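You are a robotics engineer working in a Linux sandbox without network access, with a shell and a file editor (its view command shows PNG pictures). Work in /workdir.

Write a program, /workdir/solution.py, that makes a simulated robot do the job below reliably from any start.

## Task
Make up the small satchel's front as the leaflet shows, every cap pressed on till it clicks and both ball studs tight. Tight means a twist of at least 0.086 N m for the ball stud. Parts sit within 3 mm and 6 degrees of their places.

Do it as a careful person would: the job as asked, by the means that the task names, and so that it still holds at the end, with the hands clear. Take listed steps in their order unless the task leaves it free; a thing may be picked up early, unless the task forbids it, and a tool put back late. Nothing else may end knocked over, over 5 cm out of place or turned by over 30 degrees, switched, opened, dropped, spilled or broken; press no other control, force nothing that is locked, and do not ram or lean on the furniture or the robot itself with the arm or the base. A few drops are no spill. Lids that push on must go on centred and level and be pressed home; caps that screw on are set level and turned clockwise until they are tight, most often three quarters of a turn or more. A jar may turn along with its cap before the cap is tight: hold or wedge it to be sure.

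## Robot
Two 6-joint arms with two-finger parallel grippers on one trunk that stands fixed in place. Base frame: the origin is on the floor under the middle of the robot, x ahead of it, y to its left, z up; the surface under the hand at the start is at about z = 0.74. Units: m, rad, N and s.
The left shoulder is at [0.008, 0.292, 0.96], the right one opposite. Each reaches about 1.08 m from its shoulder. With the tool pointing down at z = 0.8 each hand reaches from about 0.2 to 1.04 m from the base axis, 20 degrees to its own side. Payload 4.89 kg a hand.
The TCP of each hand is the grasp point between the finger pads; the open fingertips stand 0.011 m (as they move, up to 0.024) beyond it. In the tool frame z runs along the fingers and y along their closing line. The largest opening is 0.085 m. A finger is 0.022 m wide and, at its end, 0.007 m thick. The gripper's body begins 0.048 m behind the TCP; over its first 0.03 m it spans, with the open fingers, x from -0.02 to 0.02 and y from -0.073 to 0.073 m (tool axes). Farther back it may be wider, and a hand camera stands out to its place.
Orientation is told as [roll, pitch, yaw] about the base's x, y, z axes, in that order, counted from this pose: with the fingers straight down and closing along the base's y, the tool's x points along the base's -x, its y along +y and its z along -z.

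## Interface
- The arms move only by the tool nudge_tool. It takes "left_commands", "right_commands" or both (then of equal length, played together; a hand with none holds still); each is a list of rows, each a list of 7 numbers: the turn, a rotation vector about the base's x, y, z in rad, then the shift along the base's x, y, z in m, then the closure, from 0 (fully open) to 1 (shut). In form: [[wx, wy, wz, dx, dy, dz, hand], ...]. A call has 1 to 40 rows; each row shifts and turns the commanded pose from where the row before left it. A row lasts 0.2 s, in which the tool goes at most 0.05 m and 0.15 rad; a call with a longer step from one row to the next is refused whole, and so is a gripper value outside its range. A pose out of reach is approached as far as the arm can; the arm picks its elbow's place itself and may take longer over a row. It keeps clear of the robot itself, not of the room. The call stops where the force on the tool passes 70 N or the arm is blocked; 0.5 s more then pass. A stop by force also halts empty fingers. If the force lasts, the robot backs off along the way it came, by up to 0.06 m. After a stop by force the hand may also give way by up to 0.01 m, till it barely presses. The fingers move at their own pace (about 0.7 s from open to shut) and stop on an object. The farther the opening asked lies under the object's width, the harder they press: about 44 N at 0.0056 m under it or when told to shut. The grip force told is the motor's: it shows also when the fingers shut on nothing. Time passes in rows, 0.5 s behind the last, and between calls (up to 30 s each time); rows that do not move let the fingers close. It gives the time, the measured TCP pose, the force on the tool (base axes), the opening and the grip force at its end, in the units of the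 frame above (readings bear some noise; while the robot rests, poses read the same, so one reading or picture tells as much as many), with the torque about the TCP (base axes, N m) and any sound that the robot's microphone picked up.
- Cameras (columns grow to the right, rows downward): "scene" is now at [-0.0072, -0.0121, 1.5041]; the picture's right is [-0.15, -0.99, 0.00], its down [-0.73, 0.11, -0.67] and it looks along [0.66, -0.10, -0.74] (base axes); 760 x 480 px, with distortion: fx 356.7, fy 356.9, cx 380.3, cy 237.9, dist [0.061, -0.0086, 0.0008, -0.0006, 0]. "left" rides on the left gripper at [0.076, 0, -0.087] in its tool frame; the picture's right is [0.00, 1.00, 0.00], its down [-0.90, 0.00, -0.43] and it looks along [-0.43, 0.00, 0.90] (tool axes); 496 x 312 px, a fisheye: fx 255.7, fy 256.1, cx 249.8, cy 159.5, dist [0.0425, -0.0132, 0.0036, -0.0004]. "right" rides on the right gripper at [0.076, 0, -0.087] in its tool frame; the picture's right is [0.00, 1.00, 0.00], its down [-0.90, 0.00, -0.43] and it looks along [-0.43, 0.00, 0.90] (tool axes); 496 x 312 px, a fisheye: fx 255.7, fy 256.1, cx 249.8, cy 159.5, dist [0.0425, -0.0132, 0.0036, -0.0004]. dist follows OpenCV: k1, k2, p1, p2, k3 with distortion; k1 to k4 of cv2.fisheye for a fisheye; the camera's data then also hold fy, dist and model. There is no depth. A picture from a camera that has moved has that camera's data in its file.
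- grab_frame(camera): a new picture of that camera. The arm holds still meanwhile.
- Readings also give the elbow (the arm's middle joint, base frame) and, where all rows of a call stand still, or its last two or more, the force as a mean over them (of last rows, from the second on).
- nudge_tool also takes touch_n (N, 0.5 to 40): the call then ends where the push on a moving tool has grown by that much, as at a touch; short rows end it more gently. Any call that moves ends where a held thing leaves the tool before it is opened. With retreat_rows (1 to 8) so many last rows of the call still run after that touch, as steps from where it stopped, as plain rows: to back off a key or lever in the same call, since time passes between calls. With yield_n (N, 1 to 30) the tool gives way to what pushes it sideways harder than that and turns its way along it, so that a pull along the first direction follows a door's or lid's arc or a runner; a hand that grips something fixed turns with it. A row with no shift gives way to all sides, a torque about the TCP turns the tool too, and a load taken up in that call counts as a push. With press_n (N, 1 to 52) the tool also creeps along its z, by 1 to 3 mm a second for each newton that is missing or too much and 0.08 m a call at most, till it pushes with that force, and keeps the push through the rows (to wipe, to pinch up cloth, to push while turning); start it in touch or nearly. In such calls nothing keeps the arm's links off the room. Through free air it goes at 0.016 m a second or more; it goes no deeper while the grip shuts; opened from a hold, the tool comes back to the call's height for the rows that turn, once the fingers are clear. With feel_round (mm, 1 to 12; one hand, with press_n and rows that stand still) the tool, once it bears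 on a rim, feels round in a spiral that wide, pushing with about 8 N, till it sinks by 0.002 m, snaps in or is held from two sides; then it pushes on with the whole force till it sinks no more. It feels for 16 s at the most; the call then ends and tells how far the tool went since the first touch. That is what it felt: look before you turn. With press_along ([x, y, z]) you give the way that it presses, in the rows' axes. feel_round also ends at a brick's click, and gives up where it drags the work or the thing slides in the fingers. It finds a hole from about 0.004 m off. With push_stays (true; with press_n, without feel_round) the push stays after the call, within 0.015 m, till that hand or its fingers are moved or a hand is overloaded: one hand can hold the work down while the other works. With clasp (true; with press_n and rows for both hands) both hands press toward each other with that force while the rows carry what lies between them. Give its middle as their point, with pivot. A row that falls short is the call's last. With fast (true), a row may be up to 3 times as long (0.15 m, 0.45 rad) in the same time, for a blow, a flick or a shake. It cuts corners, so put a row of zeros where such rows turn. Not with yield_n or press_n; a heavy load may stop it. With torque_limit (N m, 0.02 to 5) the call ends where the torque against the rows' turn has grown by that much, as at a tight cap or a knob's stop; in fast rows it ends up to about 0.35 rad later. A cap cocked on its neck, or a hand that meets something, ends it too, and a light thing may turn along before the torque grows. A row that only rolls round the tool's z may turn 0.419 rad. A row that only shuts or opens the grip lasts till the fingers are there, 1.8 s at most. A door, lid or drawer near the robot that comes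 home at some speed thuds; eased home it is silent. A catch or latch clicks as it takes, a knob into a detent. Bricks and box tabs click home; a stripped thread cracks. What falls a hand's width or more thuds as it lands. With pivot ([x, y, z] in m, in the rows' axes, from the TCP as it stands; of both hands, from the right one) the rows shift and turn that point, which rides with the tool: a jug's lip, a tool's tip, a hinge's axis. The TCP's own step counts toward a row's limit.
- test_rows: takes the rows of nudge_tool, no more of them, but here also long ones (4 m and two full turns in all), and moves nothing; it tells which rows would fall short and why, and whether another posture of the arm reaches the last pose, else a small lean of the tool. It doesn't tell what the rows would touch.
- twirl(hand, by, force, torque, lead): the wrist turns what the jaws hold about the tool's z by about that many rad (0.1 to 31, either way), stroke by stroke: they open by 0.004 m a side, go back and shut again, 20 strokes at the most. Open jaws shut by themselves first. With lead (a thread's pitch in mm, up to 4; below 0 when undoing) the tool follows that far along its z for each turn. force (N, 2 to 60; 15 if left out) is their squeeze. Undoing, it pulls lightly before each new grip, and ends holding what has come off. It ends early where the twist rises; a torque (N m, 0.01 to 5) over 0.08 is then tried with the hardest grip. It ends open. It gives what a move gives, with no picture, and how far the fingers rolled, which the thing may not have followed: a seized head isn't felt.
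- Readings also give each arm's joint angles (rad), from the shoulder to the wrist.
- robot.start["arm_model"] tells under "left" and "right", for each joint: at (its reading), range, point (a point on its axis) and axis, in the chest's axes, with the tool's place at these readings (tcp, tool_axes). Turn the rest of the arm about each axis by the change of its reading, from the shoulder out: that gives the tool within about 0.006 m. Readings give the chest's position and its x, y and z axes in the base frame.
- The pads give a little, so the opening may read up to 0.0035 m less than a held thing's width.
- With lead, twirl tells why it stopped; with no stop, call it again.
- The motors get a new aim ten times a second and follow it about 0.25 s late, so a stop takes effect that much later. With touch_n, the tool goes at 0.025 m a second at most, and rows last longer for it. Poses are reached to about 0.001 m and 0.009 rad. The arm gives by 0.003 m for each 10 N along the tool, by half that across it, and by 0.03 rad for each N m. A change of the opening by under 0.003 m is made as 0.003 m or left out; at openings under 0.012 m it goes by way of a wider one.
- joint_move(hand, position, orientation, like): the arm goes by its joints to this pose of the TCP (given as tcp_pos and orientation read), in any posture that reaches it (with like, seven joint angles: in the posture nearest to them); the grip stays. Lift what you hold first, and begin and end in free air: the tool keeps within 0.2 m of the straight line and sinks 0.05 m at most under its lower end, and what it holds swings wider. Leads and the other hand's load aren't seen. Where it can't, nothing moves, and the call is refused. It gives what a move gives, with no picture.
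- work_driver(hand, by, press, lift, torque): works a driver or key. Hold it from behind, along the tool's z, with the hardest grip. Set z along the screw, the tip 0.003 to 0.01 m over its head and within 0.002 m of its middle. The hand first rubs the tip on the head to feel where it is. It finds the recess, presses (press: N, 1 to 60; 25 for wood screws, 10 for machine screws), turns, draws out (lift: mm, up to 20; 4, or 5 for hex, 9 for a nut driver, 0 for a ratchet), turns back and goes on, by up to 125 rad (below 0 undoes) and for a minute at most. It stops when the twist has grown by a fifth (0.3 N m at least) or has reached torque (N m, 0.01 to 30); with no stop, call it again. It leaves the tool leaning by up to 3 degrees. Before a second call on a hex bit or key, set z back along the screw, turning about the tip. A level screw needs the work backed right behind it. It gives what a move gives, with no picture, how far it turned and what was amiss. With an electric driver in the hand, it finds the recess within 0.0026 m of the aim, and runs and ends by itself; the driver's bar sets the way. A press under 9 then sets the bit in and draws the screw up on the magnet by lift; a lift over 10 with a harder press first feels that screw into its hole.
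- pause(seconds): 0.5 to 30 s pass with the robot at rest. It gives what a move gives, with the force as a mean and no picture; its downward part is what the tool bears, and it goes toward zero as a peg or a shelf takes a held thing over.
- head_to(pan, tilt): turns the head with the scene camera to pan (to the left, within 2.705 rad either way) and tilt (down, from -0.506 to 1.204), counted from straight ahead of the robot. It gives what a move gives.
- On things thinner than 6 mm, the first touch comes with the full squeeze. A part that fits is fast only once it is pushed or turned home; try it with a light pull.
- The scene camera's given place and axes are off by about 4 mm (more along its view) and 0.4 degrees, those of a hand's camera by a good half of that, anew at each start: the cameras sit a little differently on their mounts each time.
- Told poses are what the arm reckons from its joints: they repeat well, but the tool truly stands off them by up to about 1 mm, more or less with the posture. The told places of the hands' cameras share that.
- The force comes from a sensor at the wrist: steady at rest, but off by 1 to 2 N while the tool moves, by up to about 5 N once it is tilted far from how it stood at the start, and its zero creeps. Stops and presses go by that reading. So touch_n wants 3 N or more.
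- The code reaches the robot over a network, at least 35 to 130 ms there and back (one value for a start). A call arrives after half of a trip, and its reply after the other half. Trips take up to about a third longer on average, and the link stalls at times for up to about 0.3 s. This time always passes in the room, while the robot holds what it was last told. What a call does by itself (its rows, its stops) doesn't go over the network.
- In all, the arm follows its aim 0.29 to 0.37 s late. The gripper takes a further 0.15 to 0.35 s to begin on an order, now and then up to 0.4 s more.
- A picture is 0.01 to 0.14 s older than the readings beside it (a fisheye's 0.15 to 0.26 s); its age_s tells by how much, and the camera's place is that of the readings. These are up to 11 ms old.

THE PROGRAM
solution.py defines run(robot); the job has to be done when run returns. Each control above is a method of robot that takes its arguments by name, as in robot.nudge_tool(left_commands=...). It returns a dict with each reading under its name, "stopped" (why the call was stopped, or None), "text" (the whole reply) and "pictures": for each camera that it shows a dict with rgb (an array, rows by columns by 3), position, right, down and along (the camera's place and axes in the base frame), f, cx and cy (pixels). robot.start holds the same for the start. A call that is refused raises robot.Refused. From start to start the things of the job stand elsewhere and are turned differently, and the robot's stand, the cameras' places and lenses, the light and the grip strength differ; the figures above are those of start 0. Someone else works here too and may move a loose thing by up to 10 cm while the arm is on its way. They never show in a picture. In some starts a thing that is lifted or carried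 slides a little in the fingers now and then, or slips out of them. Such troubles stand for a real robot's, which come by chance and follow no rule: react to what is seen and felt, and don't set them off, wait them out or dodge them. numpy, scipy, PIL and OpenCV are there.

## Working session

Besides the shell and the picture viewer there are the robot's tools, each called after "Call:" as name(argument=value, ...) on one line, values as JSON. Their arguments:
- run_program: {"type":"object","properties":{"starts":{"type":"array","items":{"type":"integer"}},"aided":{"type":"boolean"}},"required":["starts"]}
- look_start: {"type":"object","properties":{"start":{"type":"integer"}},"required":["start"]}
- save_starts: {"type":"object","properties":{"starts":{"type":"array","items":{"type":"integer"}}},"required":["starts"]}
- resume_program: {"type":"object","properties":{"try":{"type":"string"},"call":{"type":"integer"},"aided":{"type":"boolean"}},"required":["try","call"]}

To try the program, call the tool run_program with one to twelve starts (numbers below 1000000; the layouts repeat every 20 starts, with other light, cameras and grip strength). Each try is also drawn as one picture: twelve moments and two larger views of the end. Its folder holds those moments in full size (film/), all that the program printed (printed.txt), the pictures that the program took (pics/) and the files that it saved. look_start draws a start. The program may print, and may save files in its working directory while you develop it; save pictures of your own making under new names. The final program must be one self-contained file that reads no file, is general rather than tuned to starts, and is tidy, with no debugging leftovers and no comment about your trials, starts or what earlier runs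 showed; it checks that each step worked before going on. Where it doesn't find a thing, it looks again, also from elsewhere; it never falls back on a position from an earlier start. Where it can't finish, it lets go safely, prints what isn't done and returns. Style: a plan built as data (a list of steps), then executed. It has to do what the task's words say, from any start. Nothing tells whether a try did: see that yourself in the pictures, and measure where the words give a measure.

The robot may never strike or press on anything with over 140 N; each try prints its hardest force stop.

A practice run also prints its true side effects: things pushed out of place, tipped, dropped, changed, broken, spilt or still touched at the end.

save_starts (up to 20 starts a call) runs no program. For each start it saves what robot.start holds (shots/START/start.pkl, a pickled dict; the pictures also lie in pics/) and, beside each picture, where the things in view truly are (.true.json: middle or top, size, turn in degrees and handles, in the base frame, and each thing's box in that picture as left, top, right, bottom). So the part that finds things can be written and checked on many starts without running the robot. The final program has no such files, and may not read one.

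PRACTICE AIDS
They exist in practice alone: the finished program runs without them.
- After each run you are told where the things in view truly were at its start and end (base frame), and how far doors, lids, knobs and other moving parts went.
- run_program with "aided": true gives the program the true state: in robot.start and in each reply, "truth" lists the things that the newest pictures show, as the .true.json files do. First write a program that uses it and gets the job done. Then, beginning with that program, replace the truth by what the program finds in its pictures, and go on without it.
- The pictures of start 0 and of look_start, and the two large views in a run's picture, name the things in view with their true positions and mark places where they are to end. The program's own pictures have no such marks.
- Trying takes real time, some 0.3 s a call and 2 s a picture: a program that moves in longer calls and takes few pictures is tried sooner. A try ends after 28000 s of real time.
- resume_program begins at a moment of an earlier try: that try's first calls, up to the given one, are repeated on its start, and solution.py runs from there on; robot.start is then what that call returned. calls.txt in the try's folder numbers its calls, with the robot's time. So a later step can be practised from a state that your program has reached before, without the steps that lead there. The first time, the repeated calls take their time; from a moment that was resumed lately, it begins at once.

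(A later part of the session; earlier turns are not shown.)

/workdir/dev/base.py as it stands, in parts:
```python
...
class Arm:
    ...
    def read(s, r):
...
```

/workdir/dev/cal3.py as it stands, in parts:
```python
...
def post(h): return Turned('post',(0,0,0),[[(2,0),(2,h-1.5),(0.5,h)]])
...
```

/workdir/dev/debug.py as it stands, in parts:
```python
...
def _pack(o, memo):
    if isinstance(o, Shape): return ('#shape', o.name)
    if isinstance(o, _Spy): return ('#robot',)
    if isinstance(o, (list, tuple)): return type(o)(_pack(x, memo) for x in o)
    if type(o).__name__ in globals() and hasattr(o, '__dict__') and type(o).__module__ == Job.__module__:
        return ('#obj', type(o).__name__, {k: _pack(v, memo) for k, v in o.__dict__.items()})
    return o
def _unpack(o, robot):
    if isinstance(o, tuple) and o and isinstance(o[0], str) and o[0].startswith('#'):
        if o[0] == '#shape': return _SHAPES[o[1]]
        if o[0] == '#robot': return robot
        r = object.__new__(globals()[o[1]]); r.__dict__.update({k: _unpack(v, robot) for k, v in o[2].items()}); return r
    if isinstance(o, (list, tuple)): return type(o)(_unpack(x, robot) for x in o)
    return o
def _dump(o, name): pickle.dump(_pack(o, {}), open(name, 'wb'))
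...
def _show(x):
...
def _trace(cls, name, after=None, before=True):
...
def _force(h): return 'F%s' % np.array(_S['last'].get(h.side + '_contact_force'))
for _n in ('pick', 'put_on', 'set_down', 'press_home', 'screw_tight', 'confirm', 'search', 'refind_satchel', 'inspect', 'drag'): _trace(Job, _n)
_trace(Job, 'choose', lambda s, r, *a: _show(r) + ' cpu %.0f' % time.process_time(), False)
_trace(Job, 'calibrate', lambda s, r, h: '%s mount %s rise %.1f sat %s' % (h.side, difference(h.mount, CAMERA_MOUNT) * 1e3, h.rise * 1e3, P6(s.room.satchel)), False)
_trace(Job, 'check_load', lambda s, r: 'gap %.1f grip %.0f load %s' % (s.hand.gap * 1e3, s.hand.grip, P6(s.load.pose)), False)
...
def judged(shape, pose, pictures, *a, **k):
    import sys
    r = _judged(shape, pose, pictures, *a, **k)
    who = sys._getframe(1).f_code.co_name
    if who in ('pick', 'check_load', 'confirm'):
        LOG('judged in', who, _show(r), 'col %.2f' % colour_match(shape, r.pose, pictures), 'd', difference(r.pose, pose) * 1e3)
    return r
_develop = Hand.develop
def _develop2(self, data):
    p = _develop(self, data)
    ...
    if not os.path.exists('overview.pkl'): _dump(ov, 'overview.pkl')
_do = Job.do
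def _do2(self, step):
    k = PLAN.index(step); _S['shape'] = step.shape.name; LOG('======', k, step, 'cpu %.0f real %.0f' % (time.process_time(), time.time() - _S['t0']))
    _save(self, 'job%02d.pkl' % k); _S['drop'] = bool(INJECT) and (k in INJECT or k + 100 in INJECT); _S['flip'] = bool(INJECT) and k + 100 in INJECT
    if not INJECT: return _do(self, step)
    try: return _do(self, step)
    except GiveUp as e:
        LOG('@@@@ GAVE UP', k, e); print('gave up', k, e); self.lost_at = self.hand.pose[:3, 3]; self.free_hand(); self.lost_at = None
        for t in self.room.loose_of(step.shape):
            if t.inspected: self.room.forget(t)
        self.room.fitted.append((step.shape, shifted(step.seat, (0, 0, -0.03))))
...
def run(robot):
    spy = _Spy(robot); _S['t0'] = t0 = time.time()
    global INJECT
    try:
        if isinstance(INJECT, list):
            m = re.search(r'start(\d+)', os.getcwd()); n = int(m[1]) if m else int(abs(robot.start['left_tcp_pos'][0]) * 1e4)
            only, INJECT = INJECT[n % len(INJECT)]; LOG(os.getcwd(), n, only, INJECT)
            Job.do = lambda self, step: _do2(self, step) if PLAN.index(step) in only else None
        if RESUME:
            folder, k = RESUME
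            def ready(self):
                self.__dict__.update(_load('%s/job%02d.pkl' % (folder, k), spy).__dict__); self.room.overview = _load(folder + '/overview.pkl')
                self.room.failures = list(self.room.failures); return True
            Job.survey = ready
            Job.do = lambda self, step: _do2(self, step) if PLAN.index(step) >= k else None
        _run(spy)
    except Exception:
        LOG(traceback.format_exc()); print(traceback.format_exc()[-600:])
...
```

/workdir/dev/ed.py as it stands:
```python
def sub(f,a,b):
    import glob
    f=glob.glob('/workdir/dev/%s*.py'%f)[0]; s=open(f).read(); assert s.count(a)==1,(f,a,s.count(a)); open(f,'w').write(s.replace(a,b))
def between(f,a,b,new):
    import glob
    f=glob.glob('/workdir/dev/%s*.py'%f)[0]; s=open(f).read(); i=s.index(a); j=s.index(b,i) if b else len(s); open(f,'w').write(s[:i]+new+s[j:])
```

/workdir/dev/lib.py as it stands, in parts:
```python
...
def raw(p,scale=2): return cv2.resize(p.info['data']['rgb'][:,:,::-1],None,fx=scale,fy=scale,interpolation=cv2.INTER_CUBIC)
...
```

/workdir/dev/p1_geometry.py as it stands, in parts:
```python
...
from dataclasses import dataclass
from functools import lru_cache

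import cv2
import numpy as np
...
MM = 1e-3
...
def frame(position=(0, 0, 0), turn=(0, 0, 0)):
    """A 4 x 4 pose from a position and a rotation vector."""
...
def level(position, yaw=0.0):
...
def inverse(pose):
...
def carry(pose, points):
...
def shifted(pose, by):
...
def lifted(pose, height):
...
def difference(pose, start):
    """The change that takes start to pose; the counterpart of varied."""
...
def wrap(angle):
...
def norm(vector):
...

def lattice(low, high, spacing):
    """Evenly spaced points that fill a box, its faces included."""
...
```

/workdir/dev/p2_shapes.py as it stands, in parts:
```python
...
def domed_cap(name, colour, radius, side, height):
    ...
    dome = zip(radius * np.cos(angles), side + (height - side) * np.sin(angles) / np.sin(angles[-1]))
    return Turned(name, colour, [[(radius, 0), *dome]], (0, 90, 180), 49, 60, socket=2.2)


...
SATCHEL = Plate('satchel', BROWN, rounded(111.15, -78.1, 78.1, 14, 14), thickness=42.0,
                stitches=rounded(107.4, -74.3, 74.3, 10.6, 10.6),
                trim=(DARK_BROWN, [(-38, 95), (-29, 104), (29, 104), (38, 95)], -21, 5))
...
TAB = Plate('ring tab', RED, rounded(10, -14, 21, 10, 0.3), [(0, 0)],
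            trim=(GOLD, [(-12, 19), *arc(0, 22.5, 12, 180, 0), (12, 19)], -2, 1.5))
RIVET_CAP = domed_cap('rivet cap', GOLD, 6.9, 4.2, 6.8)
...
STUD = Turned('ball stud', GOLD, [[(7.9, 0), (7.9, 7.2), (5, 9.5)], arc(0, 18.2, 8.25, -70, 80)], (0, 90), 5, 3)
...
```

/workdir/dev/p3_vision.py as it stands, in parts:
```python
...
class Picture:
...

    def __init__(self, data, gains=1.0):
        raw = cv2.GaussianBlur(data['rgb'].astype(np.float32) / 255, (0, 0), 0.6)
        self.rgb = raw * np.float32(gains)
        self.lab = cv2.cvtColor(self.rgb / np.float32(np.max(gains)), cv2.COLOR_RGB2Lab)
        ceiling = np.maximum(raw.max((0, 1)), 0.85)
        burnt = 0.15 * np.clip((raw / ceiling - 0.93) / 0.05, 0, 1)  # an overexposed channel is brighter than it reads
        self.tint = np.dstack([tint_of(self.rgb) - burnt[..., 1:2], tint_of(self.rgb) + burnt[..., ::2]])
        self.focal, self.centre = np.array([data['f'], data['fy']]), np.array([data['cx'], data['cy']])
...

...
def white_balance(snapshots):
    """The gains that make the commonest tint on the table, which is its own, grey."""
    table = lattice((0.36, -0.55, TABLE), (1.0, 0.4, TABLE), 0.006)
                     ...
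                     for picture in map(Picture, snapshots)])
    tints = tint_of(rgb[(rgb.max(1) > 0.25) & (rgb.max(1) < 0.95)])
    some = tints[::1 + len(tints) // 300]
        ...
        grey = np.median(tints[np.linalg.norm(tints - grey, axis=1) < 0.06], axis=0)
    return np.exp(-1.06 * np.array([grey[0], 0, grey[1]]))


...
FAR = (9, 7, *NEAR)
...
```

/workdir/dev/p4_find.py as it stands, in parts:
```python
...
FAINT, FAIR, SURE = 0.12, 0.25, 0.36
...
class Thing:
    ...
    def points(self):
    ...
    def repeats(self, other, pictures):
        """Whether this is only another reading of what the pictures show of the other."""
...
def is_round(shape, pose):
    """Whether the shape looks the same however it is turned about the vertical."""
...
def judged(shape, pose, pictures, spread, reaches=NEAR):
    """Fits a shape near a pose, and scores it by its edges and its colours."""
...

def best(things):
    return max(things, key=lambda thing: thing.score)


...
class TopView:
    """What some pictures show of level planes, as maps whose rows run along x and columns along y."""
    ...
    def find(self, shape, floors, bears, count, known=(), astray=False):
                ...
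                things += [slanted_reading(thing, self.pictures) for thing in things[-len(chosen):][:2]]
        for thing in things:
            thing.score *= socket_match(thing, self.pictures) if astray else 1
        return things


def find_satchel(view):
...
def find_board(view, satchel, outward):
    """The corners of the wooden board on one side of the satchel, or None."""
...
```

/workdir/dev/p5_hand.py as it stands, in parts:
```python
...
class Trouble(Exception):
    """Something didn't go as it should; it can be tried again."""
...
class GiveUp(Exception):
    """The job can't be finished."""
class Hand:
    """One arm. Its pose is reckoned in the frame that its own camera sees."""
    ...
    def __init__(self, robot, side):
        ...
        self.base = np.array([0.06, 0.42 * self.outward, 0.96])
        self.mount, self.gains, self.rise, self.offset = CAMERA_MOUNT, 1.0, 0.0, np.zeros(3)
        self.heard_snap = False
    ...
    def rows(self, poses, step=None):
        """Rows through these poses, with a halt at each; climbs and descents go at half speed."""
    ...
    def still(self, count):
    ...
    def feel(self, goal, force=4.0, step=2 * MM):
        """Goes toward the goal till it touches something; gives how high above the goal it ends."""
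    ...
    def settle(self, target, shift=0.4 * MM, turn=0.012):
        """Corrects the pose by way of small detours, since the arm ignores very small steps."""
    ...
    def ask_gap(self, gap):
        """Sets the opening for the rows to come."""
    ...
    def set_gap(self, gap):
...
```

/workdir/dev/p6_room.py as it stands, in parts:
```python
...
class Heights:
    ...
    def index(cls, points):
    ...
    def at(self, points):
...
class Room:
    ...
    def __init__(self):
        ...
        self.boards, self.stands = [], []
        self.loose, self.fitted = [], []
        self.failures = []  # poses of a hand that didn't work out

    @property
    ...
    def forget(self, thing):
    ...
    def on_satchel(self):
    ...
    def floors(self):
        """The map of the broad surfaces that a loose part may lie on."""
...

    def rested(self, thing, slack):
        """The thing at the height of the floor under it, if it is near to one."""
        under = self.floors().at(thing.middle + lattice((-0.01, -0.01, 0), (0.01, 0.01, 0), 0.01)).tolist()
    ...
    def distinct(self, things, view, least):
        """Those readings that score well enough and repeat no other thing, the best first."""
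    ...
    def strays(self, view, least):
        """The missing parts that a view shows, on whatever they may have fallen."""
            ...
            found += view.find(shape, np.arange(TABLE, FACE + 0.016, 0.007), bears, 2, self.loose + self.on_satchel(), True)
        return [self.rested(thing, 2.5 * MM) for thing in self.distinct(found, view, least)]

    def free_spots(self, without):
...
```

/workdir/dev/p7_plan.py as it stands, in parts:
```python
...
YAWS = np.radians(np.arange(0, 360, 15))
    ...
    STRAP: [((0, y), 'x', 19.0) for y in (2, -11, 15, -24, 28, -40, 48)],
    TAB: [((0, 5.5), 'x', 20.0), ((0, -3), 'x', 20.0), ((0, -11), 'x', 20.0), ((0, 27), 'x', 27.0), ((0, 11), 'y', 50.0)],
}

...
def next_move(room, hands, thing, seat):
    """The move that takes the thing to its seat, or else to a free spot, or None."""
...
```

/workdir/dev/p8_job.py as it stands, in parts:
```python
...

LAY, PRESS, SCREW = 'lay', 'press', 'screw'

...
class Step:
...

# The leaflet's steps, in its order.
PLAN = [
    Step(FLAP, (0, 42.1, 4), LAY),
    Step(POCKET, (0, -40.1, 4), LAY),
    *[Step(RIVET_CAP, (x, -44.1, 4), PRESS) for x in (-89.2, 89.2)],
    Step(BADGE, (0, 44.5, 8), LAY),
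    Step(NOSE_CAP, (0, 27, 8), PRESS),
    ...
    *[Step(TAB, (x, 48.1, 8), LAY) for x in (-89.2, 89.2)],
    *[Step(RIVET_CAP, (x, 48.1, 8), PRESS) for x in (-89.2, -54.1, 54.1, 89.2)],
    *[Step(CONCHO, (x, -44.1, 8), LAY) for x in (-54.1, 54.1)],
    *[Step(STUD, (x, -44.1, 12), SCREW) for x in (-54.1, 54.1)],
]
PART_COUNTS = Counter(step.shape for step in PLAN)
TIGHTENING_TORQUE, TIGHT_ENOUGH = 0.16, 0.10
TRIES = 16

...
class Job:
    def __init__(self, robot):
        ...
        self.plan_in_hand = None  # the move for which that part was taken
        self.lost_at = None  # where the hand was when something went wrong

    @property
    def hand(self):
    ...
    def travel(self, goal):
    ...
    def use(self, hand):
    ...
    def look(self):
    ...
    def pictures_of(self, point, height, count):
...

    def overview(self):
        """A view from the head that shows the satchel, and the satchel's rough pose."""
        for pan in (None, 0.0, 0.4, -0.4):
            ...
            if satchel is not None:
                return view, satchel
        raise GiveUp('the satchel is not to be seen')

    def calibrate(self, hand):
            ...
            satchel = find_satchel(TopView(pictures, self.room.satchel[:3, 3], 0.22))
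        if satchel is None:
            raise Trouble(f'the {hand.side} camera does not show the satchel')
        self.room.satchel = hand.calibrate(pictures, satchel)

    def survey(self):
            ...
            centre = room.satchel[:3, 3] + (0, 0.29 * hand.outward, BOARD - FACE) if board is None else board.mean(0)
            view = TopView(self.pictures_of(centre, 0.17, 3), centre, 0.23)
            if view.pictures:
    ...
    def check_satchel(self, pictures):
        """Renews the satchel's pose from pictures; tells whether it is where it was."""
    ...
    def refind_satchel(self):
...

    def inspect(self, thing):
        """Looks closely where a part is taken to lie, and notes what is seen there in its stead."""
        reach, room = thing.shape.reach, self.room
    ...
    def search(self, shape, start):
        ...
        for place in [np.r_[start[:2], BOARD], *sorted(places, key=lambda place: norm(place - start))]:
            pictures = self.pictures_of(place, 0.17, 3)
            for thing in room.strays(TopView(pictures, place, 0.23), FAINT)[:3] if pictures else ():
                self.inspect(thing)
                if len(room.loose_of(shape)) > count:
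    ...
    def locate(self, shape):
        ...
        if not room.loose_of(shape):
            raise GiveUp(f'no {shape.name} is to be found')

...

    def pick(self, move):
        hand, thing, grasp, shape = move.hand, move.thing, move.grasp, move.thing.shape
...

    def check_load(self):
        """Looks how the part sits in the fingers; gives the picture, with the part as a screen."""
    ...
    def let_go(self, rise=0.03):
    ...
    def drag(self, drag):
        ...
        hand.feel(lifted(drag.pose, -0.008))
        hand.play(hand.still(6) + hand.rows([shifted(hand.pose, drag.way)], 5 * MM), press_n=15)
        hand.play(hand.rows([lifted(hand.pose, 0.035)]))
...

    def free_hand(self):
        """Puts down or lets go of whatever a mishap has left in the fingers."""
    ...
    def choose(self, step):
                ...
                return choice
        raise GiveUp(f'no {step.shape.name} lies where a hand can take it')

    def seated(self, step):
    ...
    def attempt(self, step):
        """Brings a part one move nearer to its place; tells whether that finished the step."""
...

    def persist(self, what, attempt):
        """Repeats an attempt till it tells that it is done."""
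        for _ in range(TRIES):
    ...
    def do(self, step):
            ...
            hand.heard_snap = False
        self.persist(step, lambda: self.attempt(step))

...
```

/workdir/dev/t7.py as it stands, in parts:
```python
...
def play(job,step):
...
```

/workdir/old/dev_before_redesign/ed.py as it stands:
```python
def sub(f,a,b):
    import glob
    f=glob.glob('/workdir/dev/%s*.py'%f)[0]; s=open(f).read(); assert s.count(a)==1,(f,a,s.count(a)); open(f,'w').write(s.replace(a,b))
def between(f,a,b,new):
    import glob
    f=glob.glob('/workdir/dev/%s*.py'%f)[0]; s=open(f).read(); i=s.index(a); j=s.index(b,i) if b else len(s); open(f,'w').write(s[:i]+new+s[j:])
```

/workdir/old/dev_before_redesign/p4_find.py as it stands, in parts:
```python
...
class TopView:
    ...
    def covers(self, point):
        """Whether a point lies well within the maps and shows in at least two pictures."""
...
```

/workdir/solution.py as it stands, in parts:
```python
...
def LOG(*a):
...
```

```bash
cd /workdir; cat > /tmp/e.py <<'EOF'
exec(open('/workdir/dev/ed.py').read())
# 2: the tab's length
sub('p7',"((0, 27), 'x', 27.0), ((0, 11), 'y', 50.0)],","((0, 27), 'x', 27.0),\n          ((0, 11.5), 'y', 51.5)],")
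# 5: gentle flips
sub('p2',"(0, 90, 180), 49, 60, socket=2.2)","(0, 90, 180), 92, 9, socket=2.2)")
# 4: false readings
sub('p6',"""        self.loose, self.fitted = [], []
""","""        self.loose, self.fitted = [], []
        self.doubted = []  # readings of parts that no hand could get at
""")
sub('p6',"""        return [self.rested(thing, 2.5 * MM) for thing in self.distinct(found, view, least)]
""","""        found = [thing for thing in found if np.max(floors.at(thing.points) - thing.points[:, 2]) < 4 * MM
                 and sum(thing.repeats(other, view.pictures) for other in self.doubted) < 2]
        return [self.rested(thing, 2.5 * MM) for thing in self.distinct(found, view, least)]
""")
sub('p8',"""        raise GiveUp(f'no {step.shape.name} lies where a hand can take it')
""","""        for thing in things:
            room.forget(thing)
            room.doubted.append(thing)
        raise Trouble(f'no {step.shape.name} lies where a hand can take it')
""")
sub('p8',"raise GiveUp(f'no {shape.name} is to be found')","raise GiveUp(f'no {shape.name} is to be found within reach')")
# 6: light drags
between('p8',"        hand.play(hand.still(6) + hand.rows([shifted","    def free_hand","""        pressed = lifted(hand.pose, (-4.5 if thing.shape is SATCHEL else -1.5) * MM)
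        hand.play(hand.rows([pressed, shifted(pressed, drag.way)], 5 * MM))
        hand.play(hand.rows([lifted(hand.pose, 0.035)]))
        thing.pose, self.lost_at = shifted(thing.pose, drag.way), thing.middle
        self.refind_satchel()
        for part in [thing] if thing in self.room.loose else [part for part in self.room.loose if part.inspected]:
            self.inspect(part)

""")
# 7: boards that have been moved
sub('p6',"""    def rested(self, thing, slack):
""","""    def shift_board(self, board, corners):
        \"\"\"Takes a board to new corners, with all that is on it, if they show that it has moved; gives the parts moved.\"\"\"
        sides, old_sides = (outline[1:3] - outline[:2] for outline in (corners, board))
        turn = wrap(4 * (np.arctan2(*sides[0, 1::-1]) - np.arctan2(*old_sides[0, 1::-1]))) / 4
        motion = level(corners.mean(0), turn) @ frame(-board.mean(0))
        moved = carry(motion, board)
        misfit = np.linalg.norm(moved[:, None] - corners, axis=-1).min(1).max()
        if not misfit < min(0.012, np.linalg.norm(moved - board, axis=1).max() - 0.005):
            return []
        parts = [thing for thing in self.loose if covers(board, thing.middle)]
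        for thing in parts:
            thing.pose = motion @ thing.pose
        self.stands = [carry(motion, stand) if covers(board, stand.mean(0)) else stand for stand in self.stands]
        self.boards = [moved if other is board else other for other in self.boards]
        return parts

    def rested(self, thing, slack):
""")
sub('p1',"""def lattice(low, high, spacing):""",'''def covers(outline, point):
    """Whether a level outline has the point over or under it."""
    return cv2.pointPolygonTest(outline[:, :2].astype(np.float32), tuple(point[:2].tolist()), False) >= 0


def lattice(low, high, spacing):''')
sub('p8',"""    def inspect(self, thing):
""","""    def follow_board(self, thing):
        \"\"\"Looks whether the board that a part lay on has been moved, and the part with it.\"\"\"
        room, parts = self.room, []
        for board in [board for board in room.boards if covers(board, thing.middle)]:
            view = self.wide_view(board.mean(0), 0.28)
            outward = np.sign(board[:, 1].mean() - room.satchel[1, 3])
            corners = find_board(view, room.satchel, outward) if view.pictures else None
            parts = [] if corners is None else room.shift_board(board, corners)
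            for part in parts:
                part.pose = spotted(part, view.pictures).pose
        return thing in parts

    def inspect(self, thing):
""")
sub('p8',"""    def overview(self):
""","""    def wide_view(self, centre, half_size=0.23):
        return TopView(self.pictures_of(centre, 0.17, 3), centre, half_size)

    def overview(self):
""")
sub('p8',"view = TopView(self.pictures_of(centre, 0.17, 3), centre, 0.23)","view = self.wide_view(centre)")
sub('p8',"""            pictures = self.pictures_of(place, 0.17, 3)
            for thing in room.strays(TopView(pictures, place, 0.23), FAINT)[:3] if pictures else ():
""","""            view = self.wide_view(place)
            for thing in room.strays(view, FAINT)[:3] if view.pictures else ():
""")
sub('p4',"""def best(things):""",'''def spotted(thing, pictures):
    """A new reading of a thing that is taken to lie as it did, close to where it was."""
    return judged(thing.shape, thing.pose, pictures, [3, 3, 0.5, 0, 0, 40 * (not is_round(thing.shape, thing.pose))], FAR)


def best(things):''')
# 3: squaring the tabs
between('p8',"    def pick(self, move):","    def check_load","""    def grip(self, move):
        \"\"\"Shuts the fingers on a part where it lies; gives the part, with its pose in the hand's frame.\"\"\"
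        hand, thing, grasp, shape = move.hand, move.thing, move.grasp, move.thing.shape
        self.use(hand)
        hand.ask_gap(grasp.width + grasp.opening)
        over = lifted(thing.pose @ grasp.pose, 0.025)
        self.travel(over)
        seen = spotted(thing, [self.look()])
        if seen.score < FAIR:
            if not self.follow_board(thing):
                self.room.forget(thing)
                self.room.failures.append((hand.side, over))
            raise Trouble(f'the {shape.name} is not where it was')
        self.room.forget(thing)
        goal = seen.pose @ grasp.pose
        hand.move(lifted(goal, 0.012))
        hand.settle(lifted(goal, 0.012), min(0.8 * MM, grasp.opening / 8))
        reached = any(hand.feel(lifted(goal, -grasp.spare), force) < grasp.spare + 1.5 * MM for force in (4, 6))
        if reached:
            hand.set_gap(max(0, grasp.width - (6 if isinstance(shape, Turned) else 4.5) * MM))
        if not (reached and hand.holds and -3.5 * MM < hand.gap - grasp.width < 2 * MM):
            self.room.failures.append((hand.side, goal))
            raise Trouble(f'the fingers did not get round the {shape.name}')
        return Thing(shape, inverse(hand.pose) @ seen.pose)

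    def pick(self, move):
        self.load, self.plan_in_hand = self.grip(move), move
        self.hand.move(lifted(self.hand.pose, 0.014), step=0.007)

""")
sub('p8',"LAY, PRESS, SCREW = 'lay', 'press', 'screw'","LAY, PRESS, SCREW, SQUARE = 'lay', 'press', 'screw', 'square'")
sub('p8',"""# The leaflet's steps, in its order.
""","""# The leaflet's steps, in its order. The tabs hang on one post each, so their turn is checked before capping and at the end.
""")
sub('p8',"""    *[Step(RIVET_CAP, (x, 48.1, 8), PRESS) for x in (-89.2, -54.1, 54.1, 89.2)],
""","""    *[Step(RIVET_CAP, (x, 48.1, 8), PRESS) for x in (-54.1, 54.1)],
    *[Step(shape, (x, 48.1, 8), action) for x in (-89.2, 89.2) for shape, action in ((TAB, SQUARE), (RIVET_CAP, PRESS))],
""")
sub('p8',"""    *[Step(STUD, (x, -44.1, 12), SCREW) for x in (-54.1, 54.1)],
]
PART_COUNTS = Counter(step.shape for step in PLAN)
""","""    *[Step(STUD, (x, -44.1, 12), SCREW) for x in (-54.1, 54.1)],
    *[Step(TAB, (x, 48.1, 8), SQUARE) for x in (-89.2, 89.2)],
]
PART_COUNTS = Counter(step.shape for step in PLAN if step.action != SQUARE)
""")
sub('p8',"""    def persist(self, what, attempt):
""","""    def square(self, step):
        \"\"\"Tells whether a fitted part lies straight; if not, turns it about its post.\"\"\"
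        room = self.room
        self.free_hand()
        self.lost_at = None
        pictures = self.pictures_of((room.satchel @ step.seat)[:3, 3], 0.09, 2)
        if not (pictures and self.check_satchel(pictures)):
            self.refind_satchel()
            return False
        for picture in pictures:
            picture.screens += [(cap.pose, cap.shape.box) for cap in room.on_satchel() if cap.shape is RIVET_CAP]
        seat = room.satchel @ step.seat
        seen = best(judged(step.shape, seat @ level((0, 0, 0), yaw), pictures, [1, 1, 0.5, 0, 0, 150]) for yaw in YAWS)
        if seen.score < FAIR:
            raise Trouble(f'the {step.shape.name} is not seen on its post')
        if norm(difference(seen.pose, seat)[3:]) < np.radians(3.5):
            return True
        without = copy(room)
        without.fitted = [(shape, at) for shape, at in room.fitted if shape is not step.shape or norm(at - step.seat) > MM]
        move = next_move(without, self.hands, seen, step.seat)
        if not (move and move.final):
            raise Trouble(f'no hand can turn the {step.shape.name}')
        held = self.grip(move)
        self.hand.play(self.hand.rows([move.goal @ inverse(held.pose)]), torque_limit=0.6)
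        self.let_go()
        return False

    def persist(self, what, attempt):
""")
sub('p8',"        self.persist(step, lambda: self.attempt(step))","        self.persist(step, lambda: self.square(step) if step.action == SQUARE else self.attempt(step))")
EOF
python3 /tmp/e.py; cat /tmp/bash_jobs.1000/4a824c60c03e/stdout; grep -n "leaflet" -i /workdir/*.md /workdir/notes* 2>/dev/null | head; ls /workdir /workdir/pics | head -80
```

```text
/workdir/NOTES.md:2:Leaflet (same in all starts seen): 1 satchel; 2 flap(green)+pocket(tan); 3 two gold caps on pocket outer posts; 4 cat badge; 5 pink nose + 2 blue eyes;
/workdir:
dev
old
pics
runs
shots
solution.py
start0

/workdir/pics:
a.png
cases.png
leaf0.png
leaf1.png
leaf2.png
m0.png
m1.png
m2.png
m3.png
m4.png
map20.png
map21.png
map22.png
map23.png
map24.png
map25.png
map26.png
map27.png
map28.png
map29.png
map31.png
map33.png
map36.png
map37.png
map39.png
risers.png
t.png
t2.png
va.png
vb.png
vc.png
```

```bash
cd /workdir; ps aux | grep t22 | head -3
```

```text
agent     8155  0.0  0.0   4320  2648 ?        S    18:11   0:00 grep t22
```

View /workdir/pics/leaf1.png

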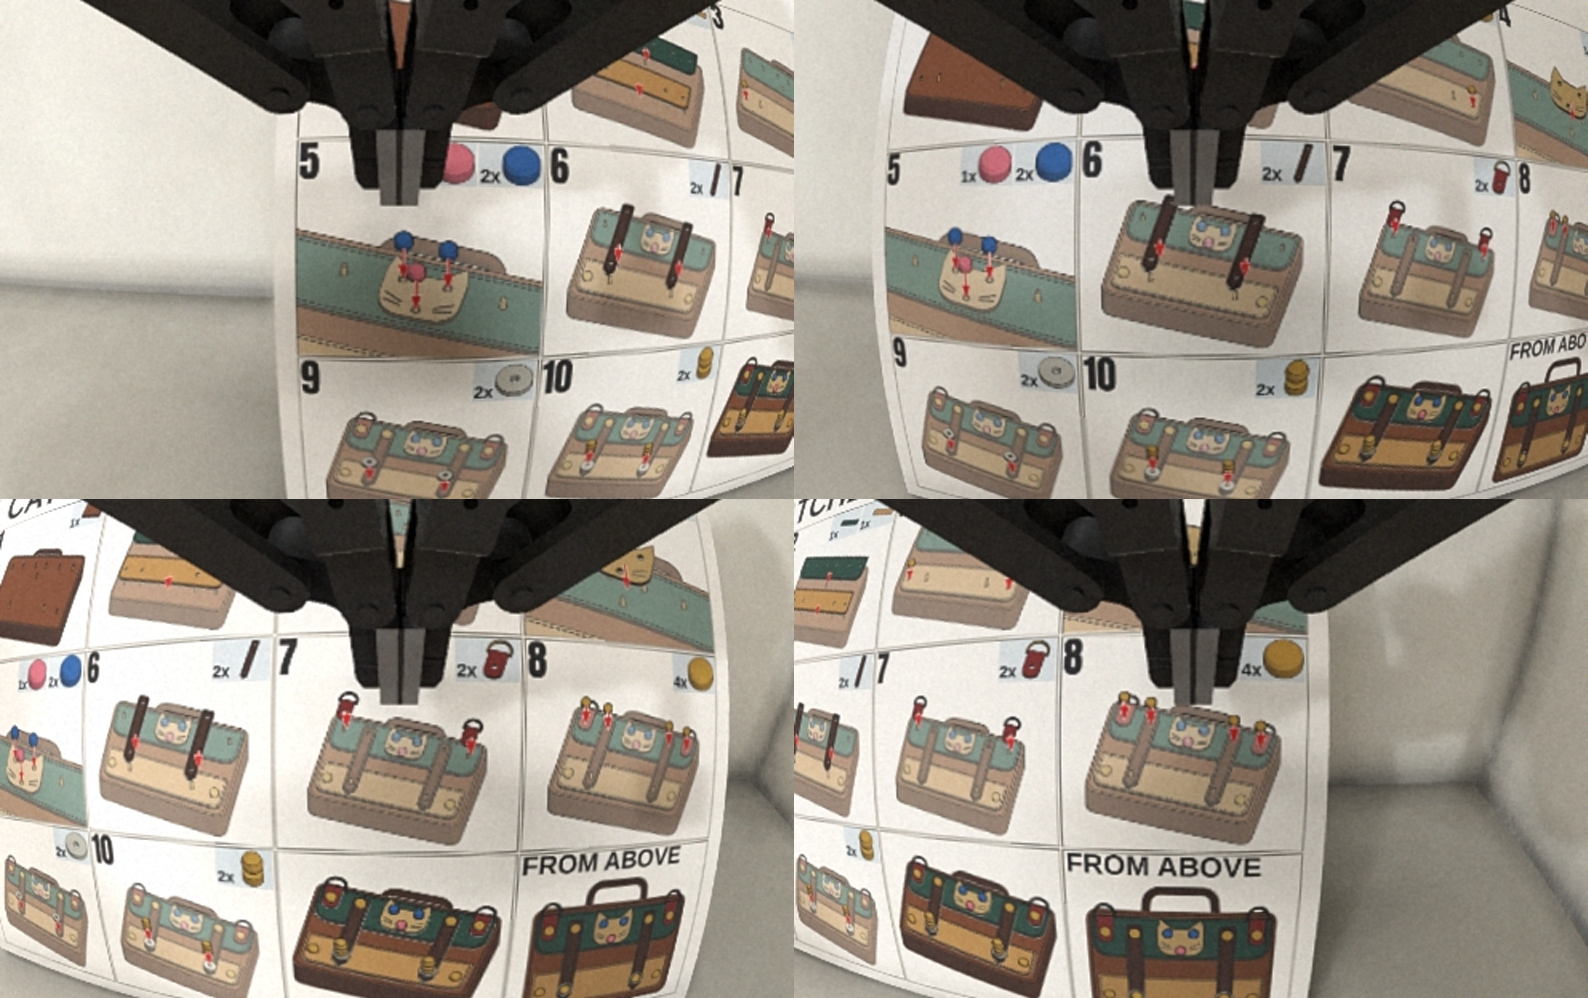

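```bash
cat /tmp/bash_jobs.1000/4a824c60c03e/stdout /tmp/bash_jobs.1000/4a824c60c03e/stderr
```

```text
20 none   scene ['0.48', '0.20'] boards [[280, 220], [230, 241]] miss {} flap 0.62/1 pock 0.69/1 rive 0.36/46 cat  0.63/1 nose 0.64/99 eye  0.88/99 clos 0.47/1 ring 0.63/8 silv 0.58/2 ball 0.44/3 
20 orange scene ['0.45', '0.18'] boards [[278, 219], [231, 241]] miss {'cat badge': 1} flap 0.59/1 pock 0.48/1 rive 0.29/46 nose 0.63/99 eye  0.86/99 clos 0.44/1 ring 0.61/8 silv 0.56/2 ball 0.39/2 
20 blue   scene ['0.46', '0.19'] boards [[280, 220], [230, 241]] miss {} flap 0.60/1 pock 0.68/1 rive 0.35/46 cat  0.56/1 nose 0.63/99 eye  0.87/99 clos 0.45/1 ring 0.63/8 silv 0.57/2 ball 0.42/3 
20 green  scene ['0.44', '0.19'] boards [[279, 220], [230, 241]] miss {} flap 0.59/1 pock 0.66/1 rive 0.34/46 cat  0.56/1 nose 0.61/99 eye  0.87/99 clos 0.44/1 ring 0.61/8 silv 0.56/2 ball 0.43/3 
20 dark   scene ['0.36', '0.15'] boards [[279, 220], [230, 241]] miss {'rivet cap': 2} flap 0.48/1 pock 0.56/1 rive 0.25/2 cat  0.48/1 nose 0.50/99 eye  0.79/99 clos 0.35/1 ring 0.51/8 silv 0.44/2 ball 0.30/2 
20 bright scene ['0.51', '0.21'] boards [[282, 222], [231, 241]] miss {} flap 0.67/1 pock 0.67/1 rive 0.41/46 cat  0.40/1 nose 0.70/99 eye  0.89/99 clos 0.50/1 ring 0.65/8 silv 0.62/2 ball 0.48/3 
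20 blur   scene ['0.33', '0.15'] boards [[279, 220], [230, 240]] miss {'rivet cap': 1} flap 0.39/1 pock 0.63/1 rive 0.26/47 cat  0.56/1 nose 0.57/99 eye  0.85/99 clos 0.28/2 ring 0.54/8 silv 0.53/2 ball 0.38/2 
20 noise  scene ['0.46', '0.15'] boards [[279, 220], [230, 241]] miss {} flap 0.61/1 pock 0.66/1 rive 0.29/47 cat  0.62/1 nose 0.50/99 eye  0.78/99 clos 0.42/2 ring 0.56/8 silv 0.56/2 ball 0.40/2 
23 none   scene ['0.39', '0.13'] boards [[280, 220], [240, 231]] miss {} flap 0.71/1 pock 0.76/0 rive 0.45/45 cat  0.68/1 nose 0.69/99 eye  0.89/99 clos 0.53/1 ring 0.74/8 silv 0.62/1 ball 0.78/2 
23 orange scene ['0.37', '0.12'] boards [[280, 220], [240, 231]] miss {} flap 0.69/1 pock 0.68/1 rive 0.41/45 cat  0.48/1 nose 0.65/99 eye  0.87/99 clos 0.51/1 ring 0.72/8 silv 0.60/1 ball 0.70/2 
23 blue   scene ['0.37', '0.12'] boards [[280, 220], [240, 231]] miss {} flap 0.69/1 pock 0.74/0 rive 0.44/46 cat  0.66/1 nose 0.67/99 eye  0.88/99 clos 0.51/1 ring 0.72/8 silv 0.61/1 ball 0.75/2 
23 green  scene ['0.37', '0.12'] boards [[280, 220], [241, 231]] miss {} flap 0.69/1 pock 0.74/0 rive 0.42/46 cat  0.66/1 nose 0.65/99 eye  0.88/99 clos 0.51/1 ring 0.73/8 silv 0.60/1 ball 0.74/2 
23 dark   scene ['0.30', '0.10'] boards [[279, 220], [240, 231]] miss {} flap 0.60/1 pock 0.65/0 rive 0.32/46 cat  0.58/1 nose 0.52/99 eye  0.80/99 clos 0.42/1 ring 0.63/8 silv 0.51/1 ball 0.57/2 
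23 bright scene ['0.42', '0.13'] boards [[280, 220], [240, 231]] miss {} flap 0.74/1 pock 0.79/1 rive 0.48/45 cat  0.66/1 nose 0.72/99 eye  0.90/99 clos 0.56/1 ring 0.75/8 silv 0.66/1 ball 0.83/2 
23 blur   scene ['0.26', '0.10'] boards [[279, 220], [240, 231]] miss {} flap 0.47/1 pock 0.70/1 rive 0.33/45 cat  0.59/1 nose 0.62/99 eye  0.85/99 clos 0.34/2 ring 0.62/8 silv 0.56/1 ball 0.69/2 
23 noise  scene ['0.33', '0.09'] boards [[280, 220], [240, 230]] miss {} flap 0.70/1 pock 0.74/1 rive 0.47/45 cat  0.68/1 nose 0.66/99 eye  0.82/99 clos 0.43/1 ring 0.72/8 silv 0.60/1 ball 0.74/2 
27 none   scene ['0.37', '0.12'] boards [[280, 220], [240, 231]] miss {} flap 0.65/1 pock 0.66/1 rive 0.43/46 cat  0.64/1 nose 0.62/99 eye  0.89/99 clos 0.52/2 ring 0.70/8 silv 0.59/4 ball 0.62/4 
27 orange scene ['0.35', '0.12'] boards [[105, 205], [241, 230]] miss {'pocket panel': 1, 'cat badge': 1} flap 0.63/1 rive 0.40/46 nose 0.58/99 eye  0.88/99 clos 0.50/2 ring 0.67/8 silv 0.56/4 ball 0.60/4 
27 blue   scene ['0.36', '0.12'] boards [[280, 220], [240, 231]] miss {} flap 0.64/1 pock 0.64/1 rive 0.42/46 cat  0.61/1 nose 0.59/99 eye  0.88/99 clos 0.51/2 ring 0.69/8 silv 0.57/4 ball 0.60/4 
27 green  scene ['0.34', '0.12'] boards [[280, 220], [240, 231]] miss {} flap 0.63/1 pock 0.64/1 rive 0.44/46 cat  0.60/1 nose 0.60/99 eye  0.88/99 clos 0.50/2 ring 0.68/8 silv 0.56/4 ball 0.59/4 
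27 dark   scene ['0.29', '0.09'] boards [[280, 220], [240, 231]] miss {} flap 0.53/1 pock 0.52/1 rive 0.31/46 cat  0.50/1 nose 0.48/99 eye  0.81/99 clos 0.41/2 ring 0.58/8 silv 0.44/4 ball 0.47/4 
27 bright scene ['0.39', '0.13'] boards [[284, 221], [240, 231]] miss {} flap 0.70/1 pock 0.64/1 rive 0.49/46 cat  0.29/50 nose 0.65/99 eye  0.90/99 clos 0.55/2 ring 0.71/8 silv 0.62/4 ball 0.65/4 
27 blur   scene ['0.29', '0.10'] boards [[279, 220], [240, 231]] miss {} flap 0.41/1 pock 0.60/1 rive 0.39/46 cat  0.56/1 nose 0.55/99 eye  0.84/99 clos 0.32/2 ring 0.58/8 silv 0.52/4 ball 0.56/4 
27 noise  scene ['0.31', '0.14'] boards [[279, 219], [240, 230]] miss {} flap 0.65/1 pock 0.63/1 rive 0.38/46 cat  0.61/1 nose 0.55/99 eye  0.82/99 clos 0.48/2 ring 0.67/8 silv 0.56/3 ball 0.59/4 

real	20m58.635s
user	20m47.824s
sys	0m10.306s
```

```bash
cd /workdir; export OMP_NUM_THREADS=1 OPENBLAS_NUM_THREADS=1; cat > /tmp/e.py <<'EOF'
exec(open('/workdir/dev/ed.py').read())
sub('p3',"""        self.rgb = raw * np.float32(gains)
        self.lab = cv2.cvtColor(self.rgb / np.float32(np.max(gains)), cv2.COLOR_RGB2Lab)
        ceiling = np.maximum(raw.max((0, 1)), 0.85)
        burnt = 0.15 * np.clip((raw / ceiling - 0.93) / 0.05, 0, 1)  # an overexposed channel is brighter than it reads
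""","""        gains = np.float32(gains)
        self.rgb = raw * gains
        self.lab = cv2.cvtColor(self.rgb / gains.max(), cv2.COLOR_RGB2Lab) * gains[1]
        # An overexposed channel is brighter than it reads, the more so under a cast of its colour.
        burnt = np.clip((raw / np.maximum(raw.max((0, 1)), 0.85) - 0.93) / 0.05, 0, 1)
        burnt *= np.maximum(0.15, 0.05 + np.log(gains[1] / gains))
""")
sub('p3',"def __init__(self, data, gains=1.0):","def __init__(self, data, gains=(1, 1, 1)):")
sub('p5',"CAMERA_MOUNT, 1.0, 0.0, np.zeros(3)","CAMERA_MOUNT, np.ones(3), 0.0, np.zeros(3)")
sub('p3',"""which is its own, grey.""","""which is its own, grey, and that brighten a dim picture.""")
sub('p3',"(rgb.max(1) > 0.25) & (rgb.max(1) < 0.95)","(rgb.max(1) > 0.15) & (rgb.max(1) < 0.95)")
sub('p3',"return np.exp(-1.06 * np.array([grey[0], 0, grey[1]]))","return np.exp(-1.06 * np.array([grey[0], 0, grey[1]])) * np.clip(0.5 / np.median(rgb[:, 1]), 1, 2)")
EOF
python3 /tmp/e.py; time python3 -u dev/t22.py orange,dark runs/015_start20 runs/015_start27;  python3 -u dev/t22.py none runs/015_start20
```

```text
20 orange scene ['0.45', '0.18'] boards [[280, 220], [231, 241]] miss {} flap 0.59/1 pock 0.66/1 rive 0.36/46 cat  0.63/1 nose 0.66/99 eye  0.88/99 clos 0.47/1 ring 0.61/8 silv 0.59/2 ball 0.44/3 
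20 dark   scene ['0.47', '0.20'] boards [[280, 220], [231, 241]] miss {} flap 0.63/1 pock 0.70/1 rive 0.37/46 cat  0.58/1 nose 0.66/99 eye  0.88/99 clos 0.49/1 ring 0.63/8 silv 0.60/2 ball 0.44/2 
27 orange scene ['0.35', '0.25'] boards [[280, 220], [240, 230]] miss {} flap 0.63/1 pock 0.64/1 rive 0.42/46 cat  0.64/1 nose 0.59/99 eye  0.88/99 clos 0.51/2 ring 0.68/8 silv 0.57/4 ball 0.61/4 
27 dark   scene ['0.37', '0.13'] boards [[280, 220], [241, 230]] miss {} flap 0.67/1 pock 0.66/1 rive 0.44/46 cat  0.62/1 nose 0.63/99 eye  0.89/99 clos 0.54/2 ring 0.70/8 silv 0.61/3 ball 0.63/4 
20 none   scene ['0.48', '0.20'] boards [[280, 220], [230, 241]] miss {} flap 0.62/1 pock 0.69/1 rive 0.37/46 cat  0.63/1 nose 0.66/99 eye  0.89/99 clos 0.48/1 ring 0.63/8 silv 0.61/2 ball 0.45/3 
real	3m8.981s
user	3m7.129s
sys	0m2.400s
```

```bash
cd /workdir; export OMP_NUM_THREADS=1 OPENBLAS_NUM_THREADS=1; cat > /tmp/e.py <<'EOF'
exec(open('/workdir/dev/ed.py').read())
sub('p1',"from functools import lru_cache\n","from functools import lru_cache\nfrom itertools import cycle\n")
sub('p8',"""        self.lost_at = None  # where the hand was when something went wrong
""","""        self.lost_at = None  # where the hand was when something went wrong
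        self.pans = cycle((0.0, 0.4, -0.4))
""")
sub('p8',"""    def overview(self):
        \"\"\"A view from the head that shows the satchel, and the satchel's rough pose.\"\"\"
        for pan in (None, 0.0, 0.4, -0.4):
            if pan is not None:
                self.robot.head_to(pan=pan, tilt=0.85)
""","""    def turn_head(self):
        self.robot.head_to(pan=next(self.pans), tilt=0.85)

    def overview(self):
        \"\"\"A view from the head that shows the satchel, and the satchel's rough pose.\"\"\"
        for _ in range(4):
""")
sub('p8',"""                return view, satchel
""","""                return view, satchel
            self.turn_head()
""")
sub('p8',"""        if satchel is None:
            raise Trouble""","""        if satchel is None:
            self.turn_head()
            raise Trouble""")
sub('p8',"(-4.5 if thing.shape is SATCHEL else -1.5) * MM","(-4.5 if thing.shape is SATCHEL else -2) * MM")
sub('debug',"    if isinstance(o, _Spy): return ('#robot',)\n","    if isinstance(o, _Spy): return ('#robot',)\n    if isinstance(o, cycle): return ('#cycle',)\n")
sub('debug',"        if o[0] == '#robot': return robot\n","        if o[0] == '#robot': return robot\n        if o[0] == '#cycle': return cycle((0.0, 0.4, -0.4))\n")
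sub('debug',"r.__dict__.update({k: _unpack(v, robot) for k, v in o[2].items()}); return r","r.__dict__.update({k: _unpack(v, robot) for k, v in o[2].items()})\n        if o[1] == 'Room': r.__dict__.setdefault('doubted', [])\n        return r")
sub('debug',"'inspect', 'drag'): _trace","'inspect', 'drag', 'square'): _trace")
sub('debug',"_trace(Job, 'calibrate'","_trace(Job, 'follow_board', lambda s, r, *a: '%s %s' % (r, [b.mean(0) * 1e3 for b in s.room.boards]))\n_trace(Job, 'calibrate'")
sub('debug',"if who in ('pick', 'check_load', 'confirm'):","if who in ('spotted', 'check_load', 'confirm'):")
sub('debug',"_develop = Hand.develop\n","""_best = best
def best(things):
    import sys
    r = _best(things)
    if sys._getframe(1).f_code.co_name == 'square': LOG('square sees', _show(r))
    return r
_develop = Hand.develop
""")
sub('debug',"    k = PLAN.index(step); _S['shape']","    k = _index(step); _S['shape']")
sub('debug',"_do = Job.do\n","def _index(step): return next(i for i, s in enumerate(PLAN) if s is step)\n_do = Job.do\n")
sub('debug',"if PLAN.index(step) in only","if _index(step) in only")
sub('debug',"if PLAN.index(step) >= k","if _index(step) >= k")
EOF
python3 /tmp/e.py; cat dev/t14.py dev/t11.py
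```

```text
exec(open('/workdir/dev/t11.py').read().split("if __name__=='__main__':\n    ims")[0])
def restand(j,run):
    j0=job_at(run,[int(f[-6:-4]) for f in sorted(glob.glob('runs/%s/job*.pkl'%run))][0]); j0.room.note_stands(); j.room.stands=j0.room.stands
if __name__=='__main__':
  for run,calls,k in CASES:
    j=case(run,calls); restand(j,run); t0=time.time()
    j.room.loose=[t for t in j.room.loose if t.inspected or t.shape is not PLAN[k].shape]
    print(run[-3:],calls,' | '.join(play(j,PLAN[k])),'%.0fs'%(time.time()-t0))
  j=make(20); j.room.note_stands(); sp=j.room.free_spots(None)[0]
  for shape,k in ((RIVET_CAP,2),(EYE_CAP,6),(STRAP,8),(TAB,10),(BADGE,4)):
    for tilt in shape.tilts[1:]:
        j=make(20); j.room.note_stands(); j.room.loose=[t for t in j.room.loose if t.shape is not shape]+[Thing(shape,level(sp,1.0)@shape.rest(tilt),1,True)]; t0=time.time()
        print(shape.name,tilt,' | '.join(play(j,PLAN[k])),'%.0fs'%(time.time()-t0))
exec(open('/workdir/dev/t7.py').read().split("if __name__")[0])
def case(run,calls):
    f=glob.glob('/workdir/runs/%s*/'%run)[0]; j=_load(f+'choose%04d.pkl'%calls); j.room.overview=_load(f+'overview.pkl'); j.room.failures=[]
    return j
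def draw(j,thing,extra=(),half=70,k=3,label=''):
    H=j.room.heights(thing); c=Heights.index(thing.middle); a=H.cells[c[0]-half:c[0]+half,c[1]-half:c[1]+half]
    im=cv2.applyColorMap(np.clip((a-0.735)/0.075*255,0,255).astype(np.uint8),cv2.COLORMAP_TURBO); im=cv2.resize(im,None,fx=k,fy=k,interpolation=cv2.INTER_NEAREST)
    def px(p): return ((((p[...,:2]-Heights.CORNER)/MM-c+half+.5)*k)[...,::-1]).astype(np.int32)
    for b in thing.shape.blocks: cv2.polylines(im,[cv2.convexHull(px(carry(thing.pose,b)))],True,(255,255,255),1)
    for pts in extra: cv2.polylines(im,[cv2.convexHull(px(pts))],True,(0,0,0),1)
    im=im[::-1,::-1].copy(); cv2.putText(im,label,(3,14),0,0.5,(255,255,255),1); return im
CASES=[('021_start101',65,4),('021_start101',134,5),('021_start102',119,16),('021_start103',69,10),('021_start105',150,6),('021_start107',68,10),('021_start108',150,3),('021_start109',68,4),('021_start109',85,4)]
if __name__=='__main__':
    ims=[]
    for run,calls,k in CASES:
        j=case(run,calls); t=[t for t in j.room.loose_of(PLAN[k].shape) if t.inspected][0]
        ims.append(draw(j,t,label='%s/%d %s t%.0f'%(run[-3:],calls,t.shape.name,np.degrees(tilt_of(t.pose))),half=60))
    cv2.imwrite('pics/cases.png',grid(ims,3))
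```

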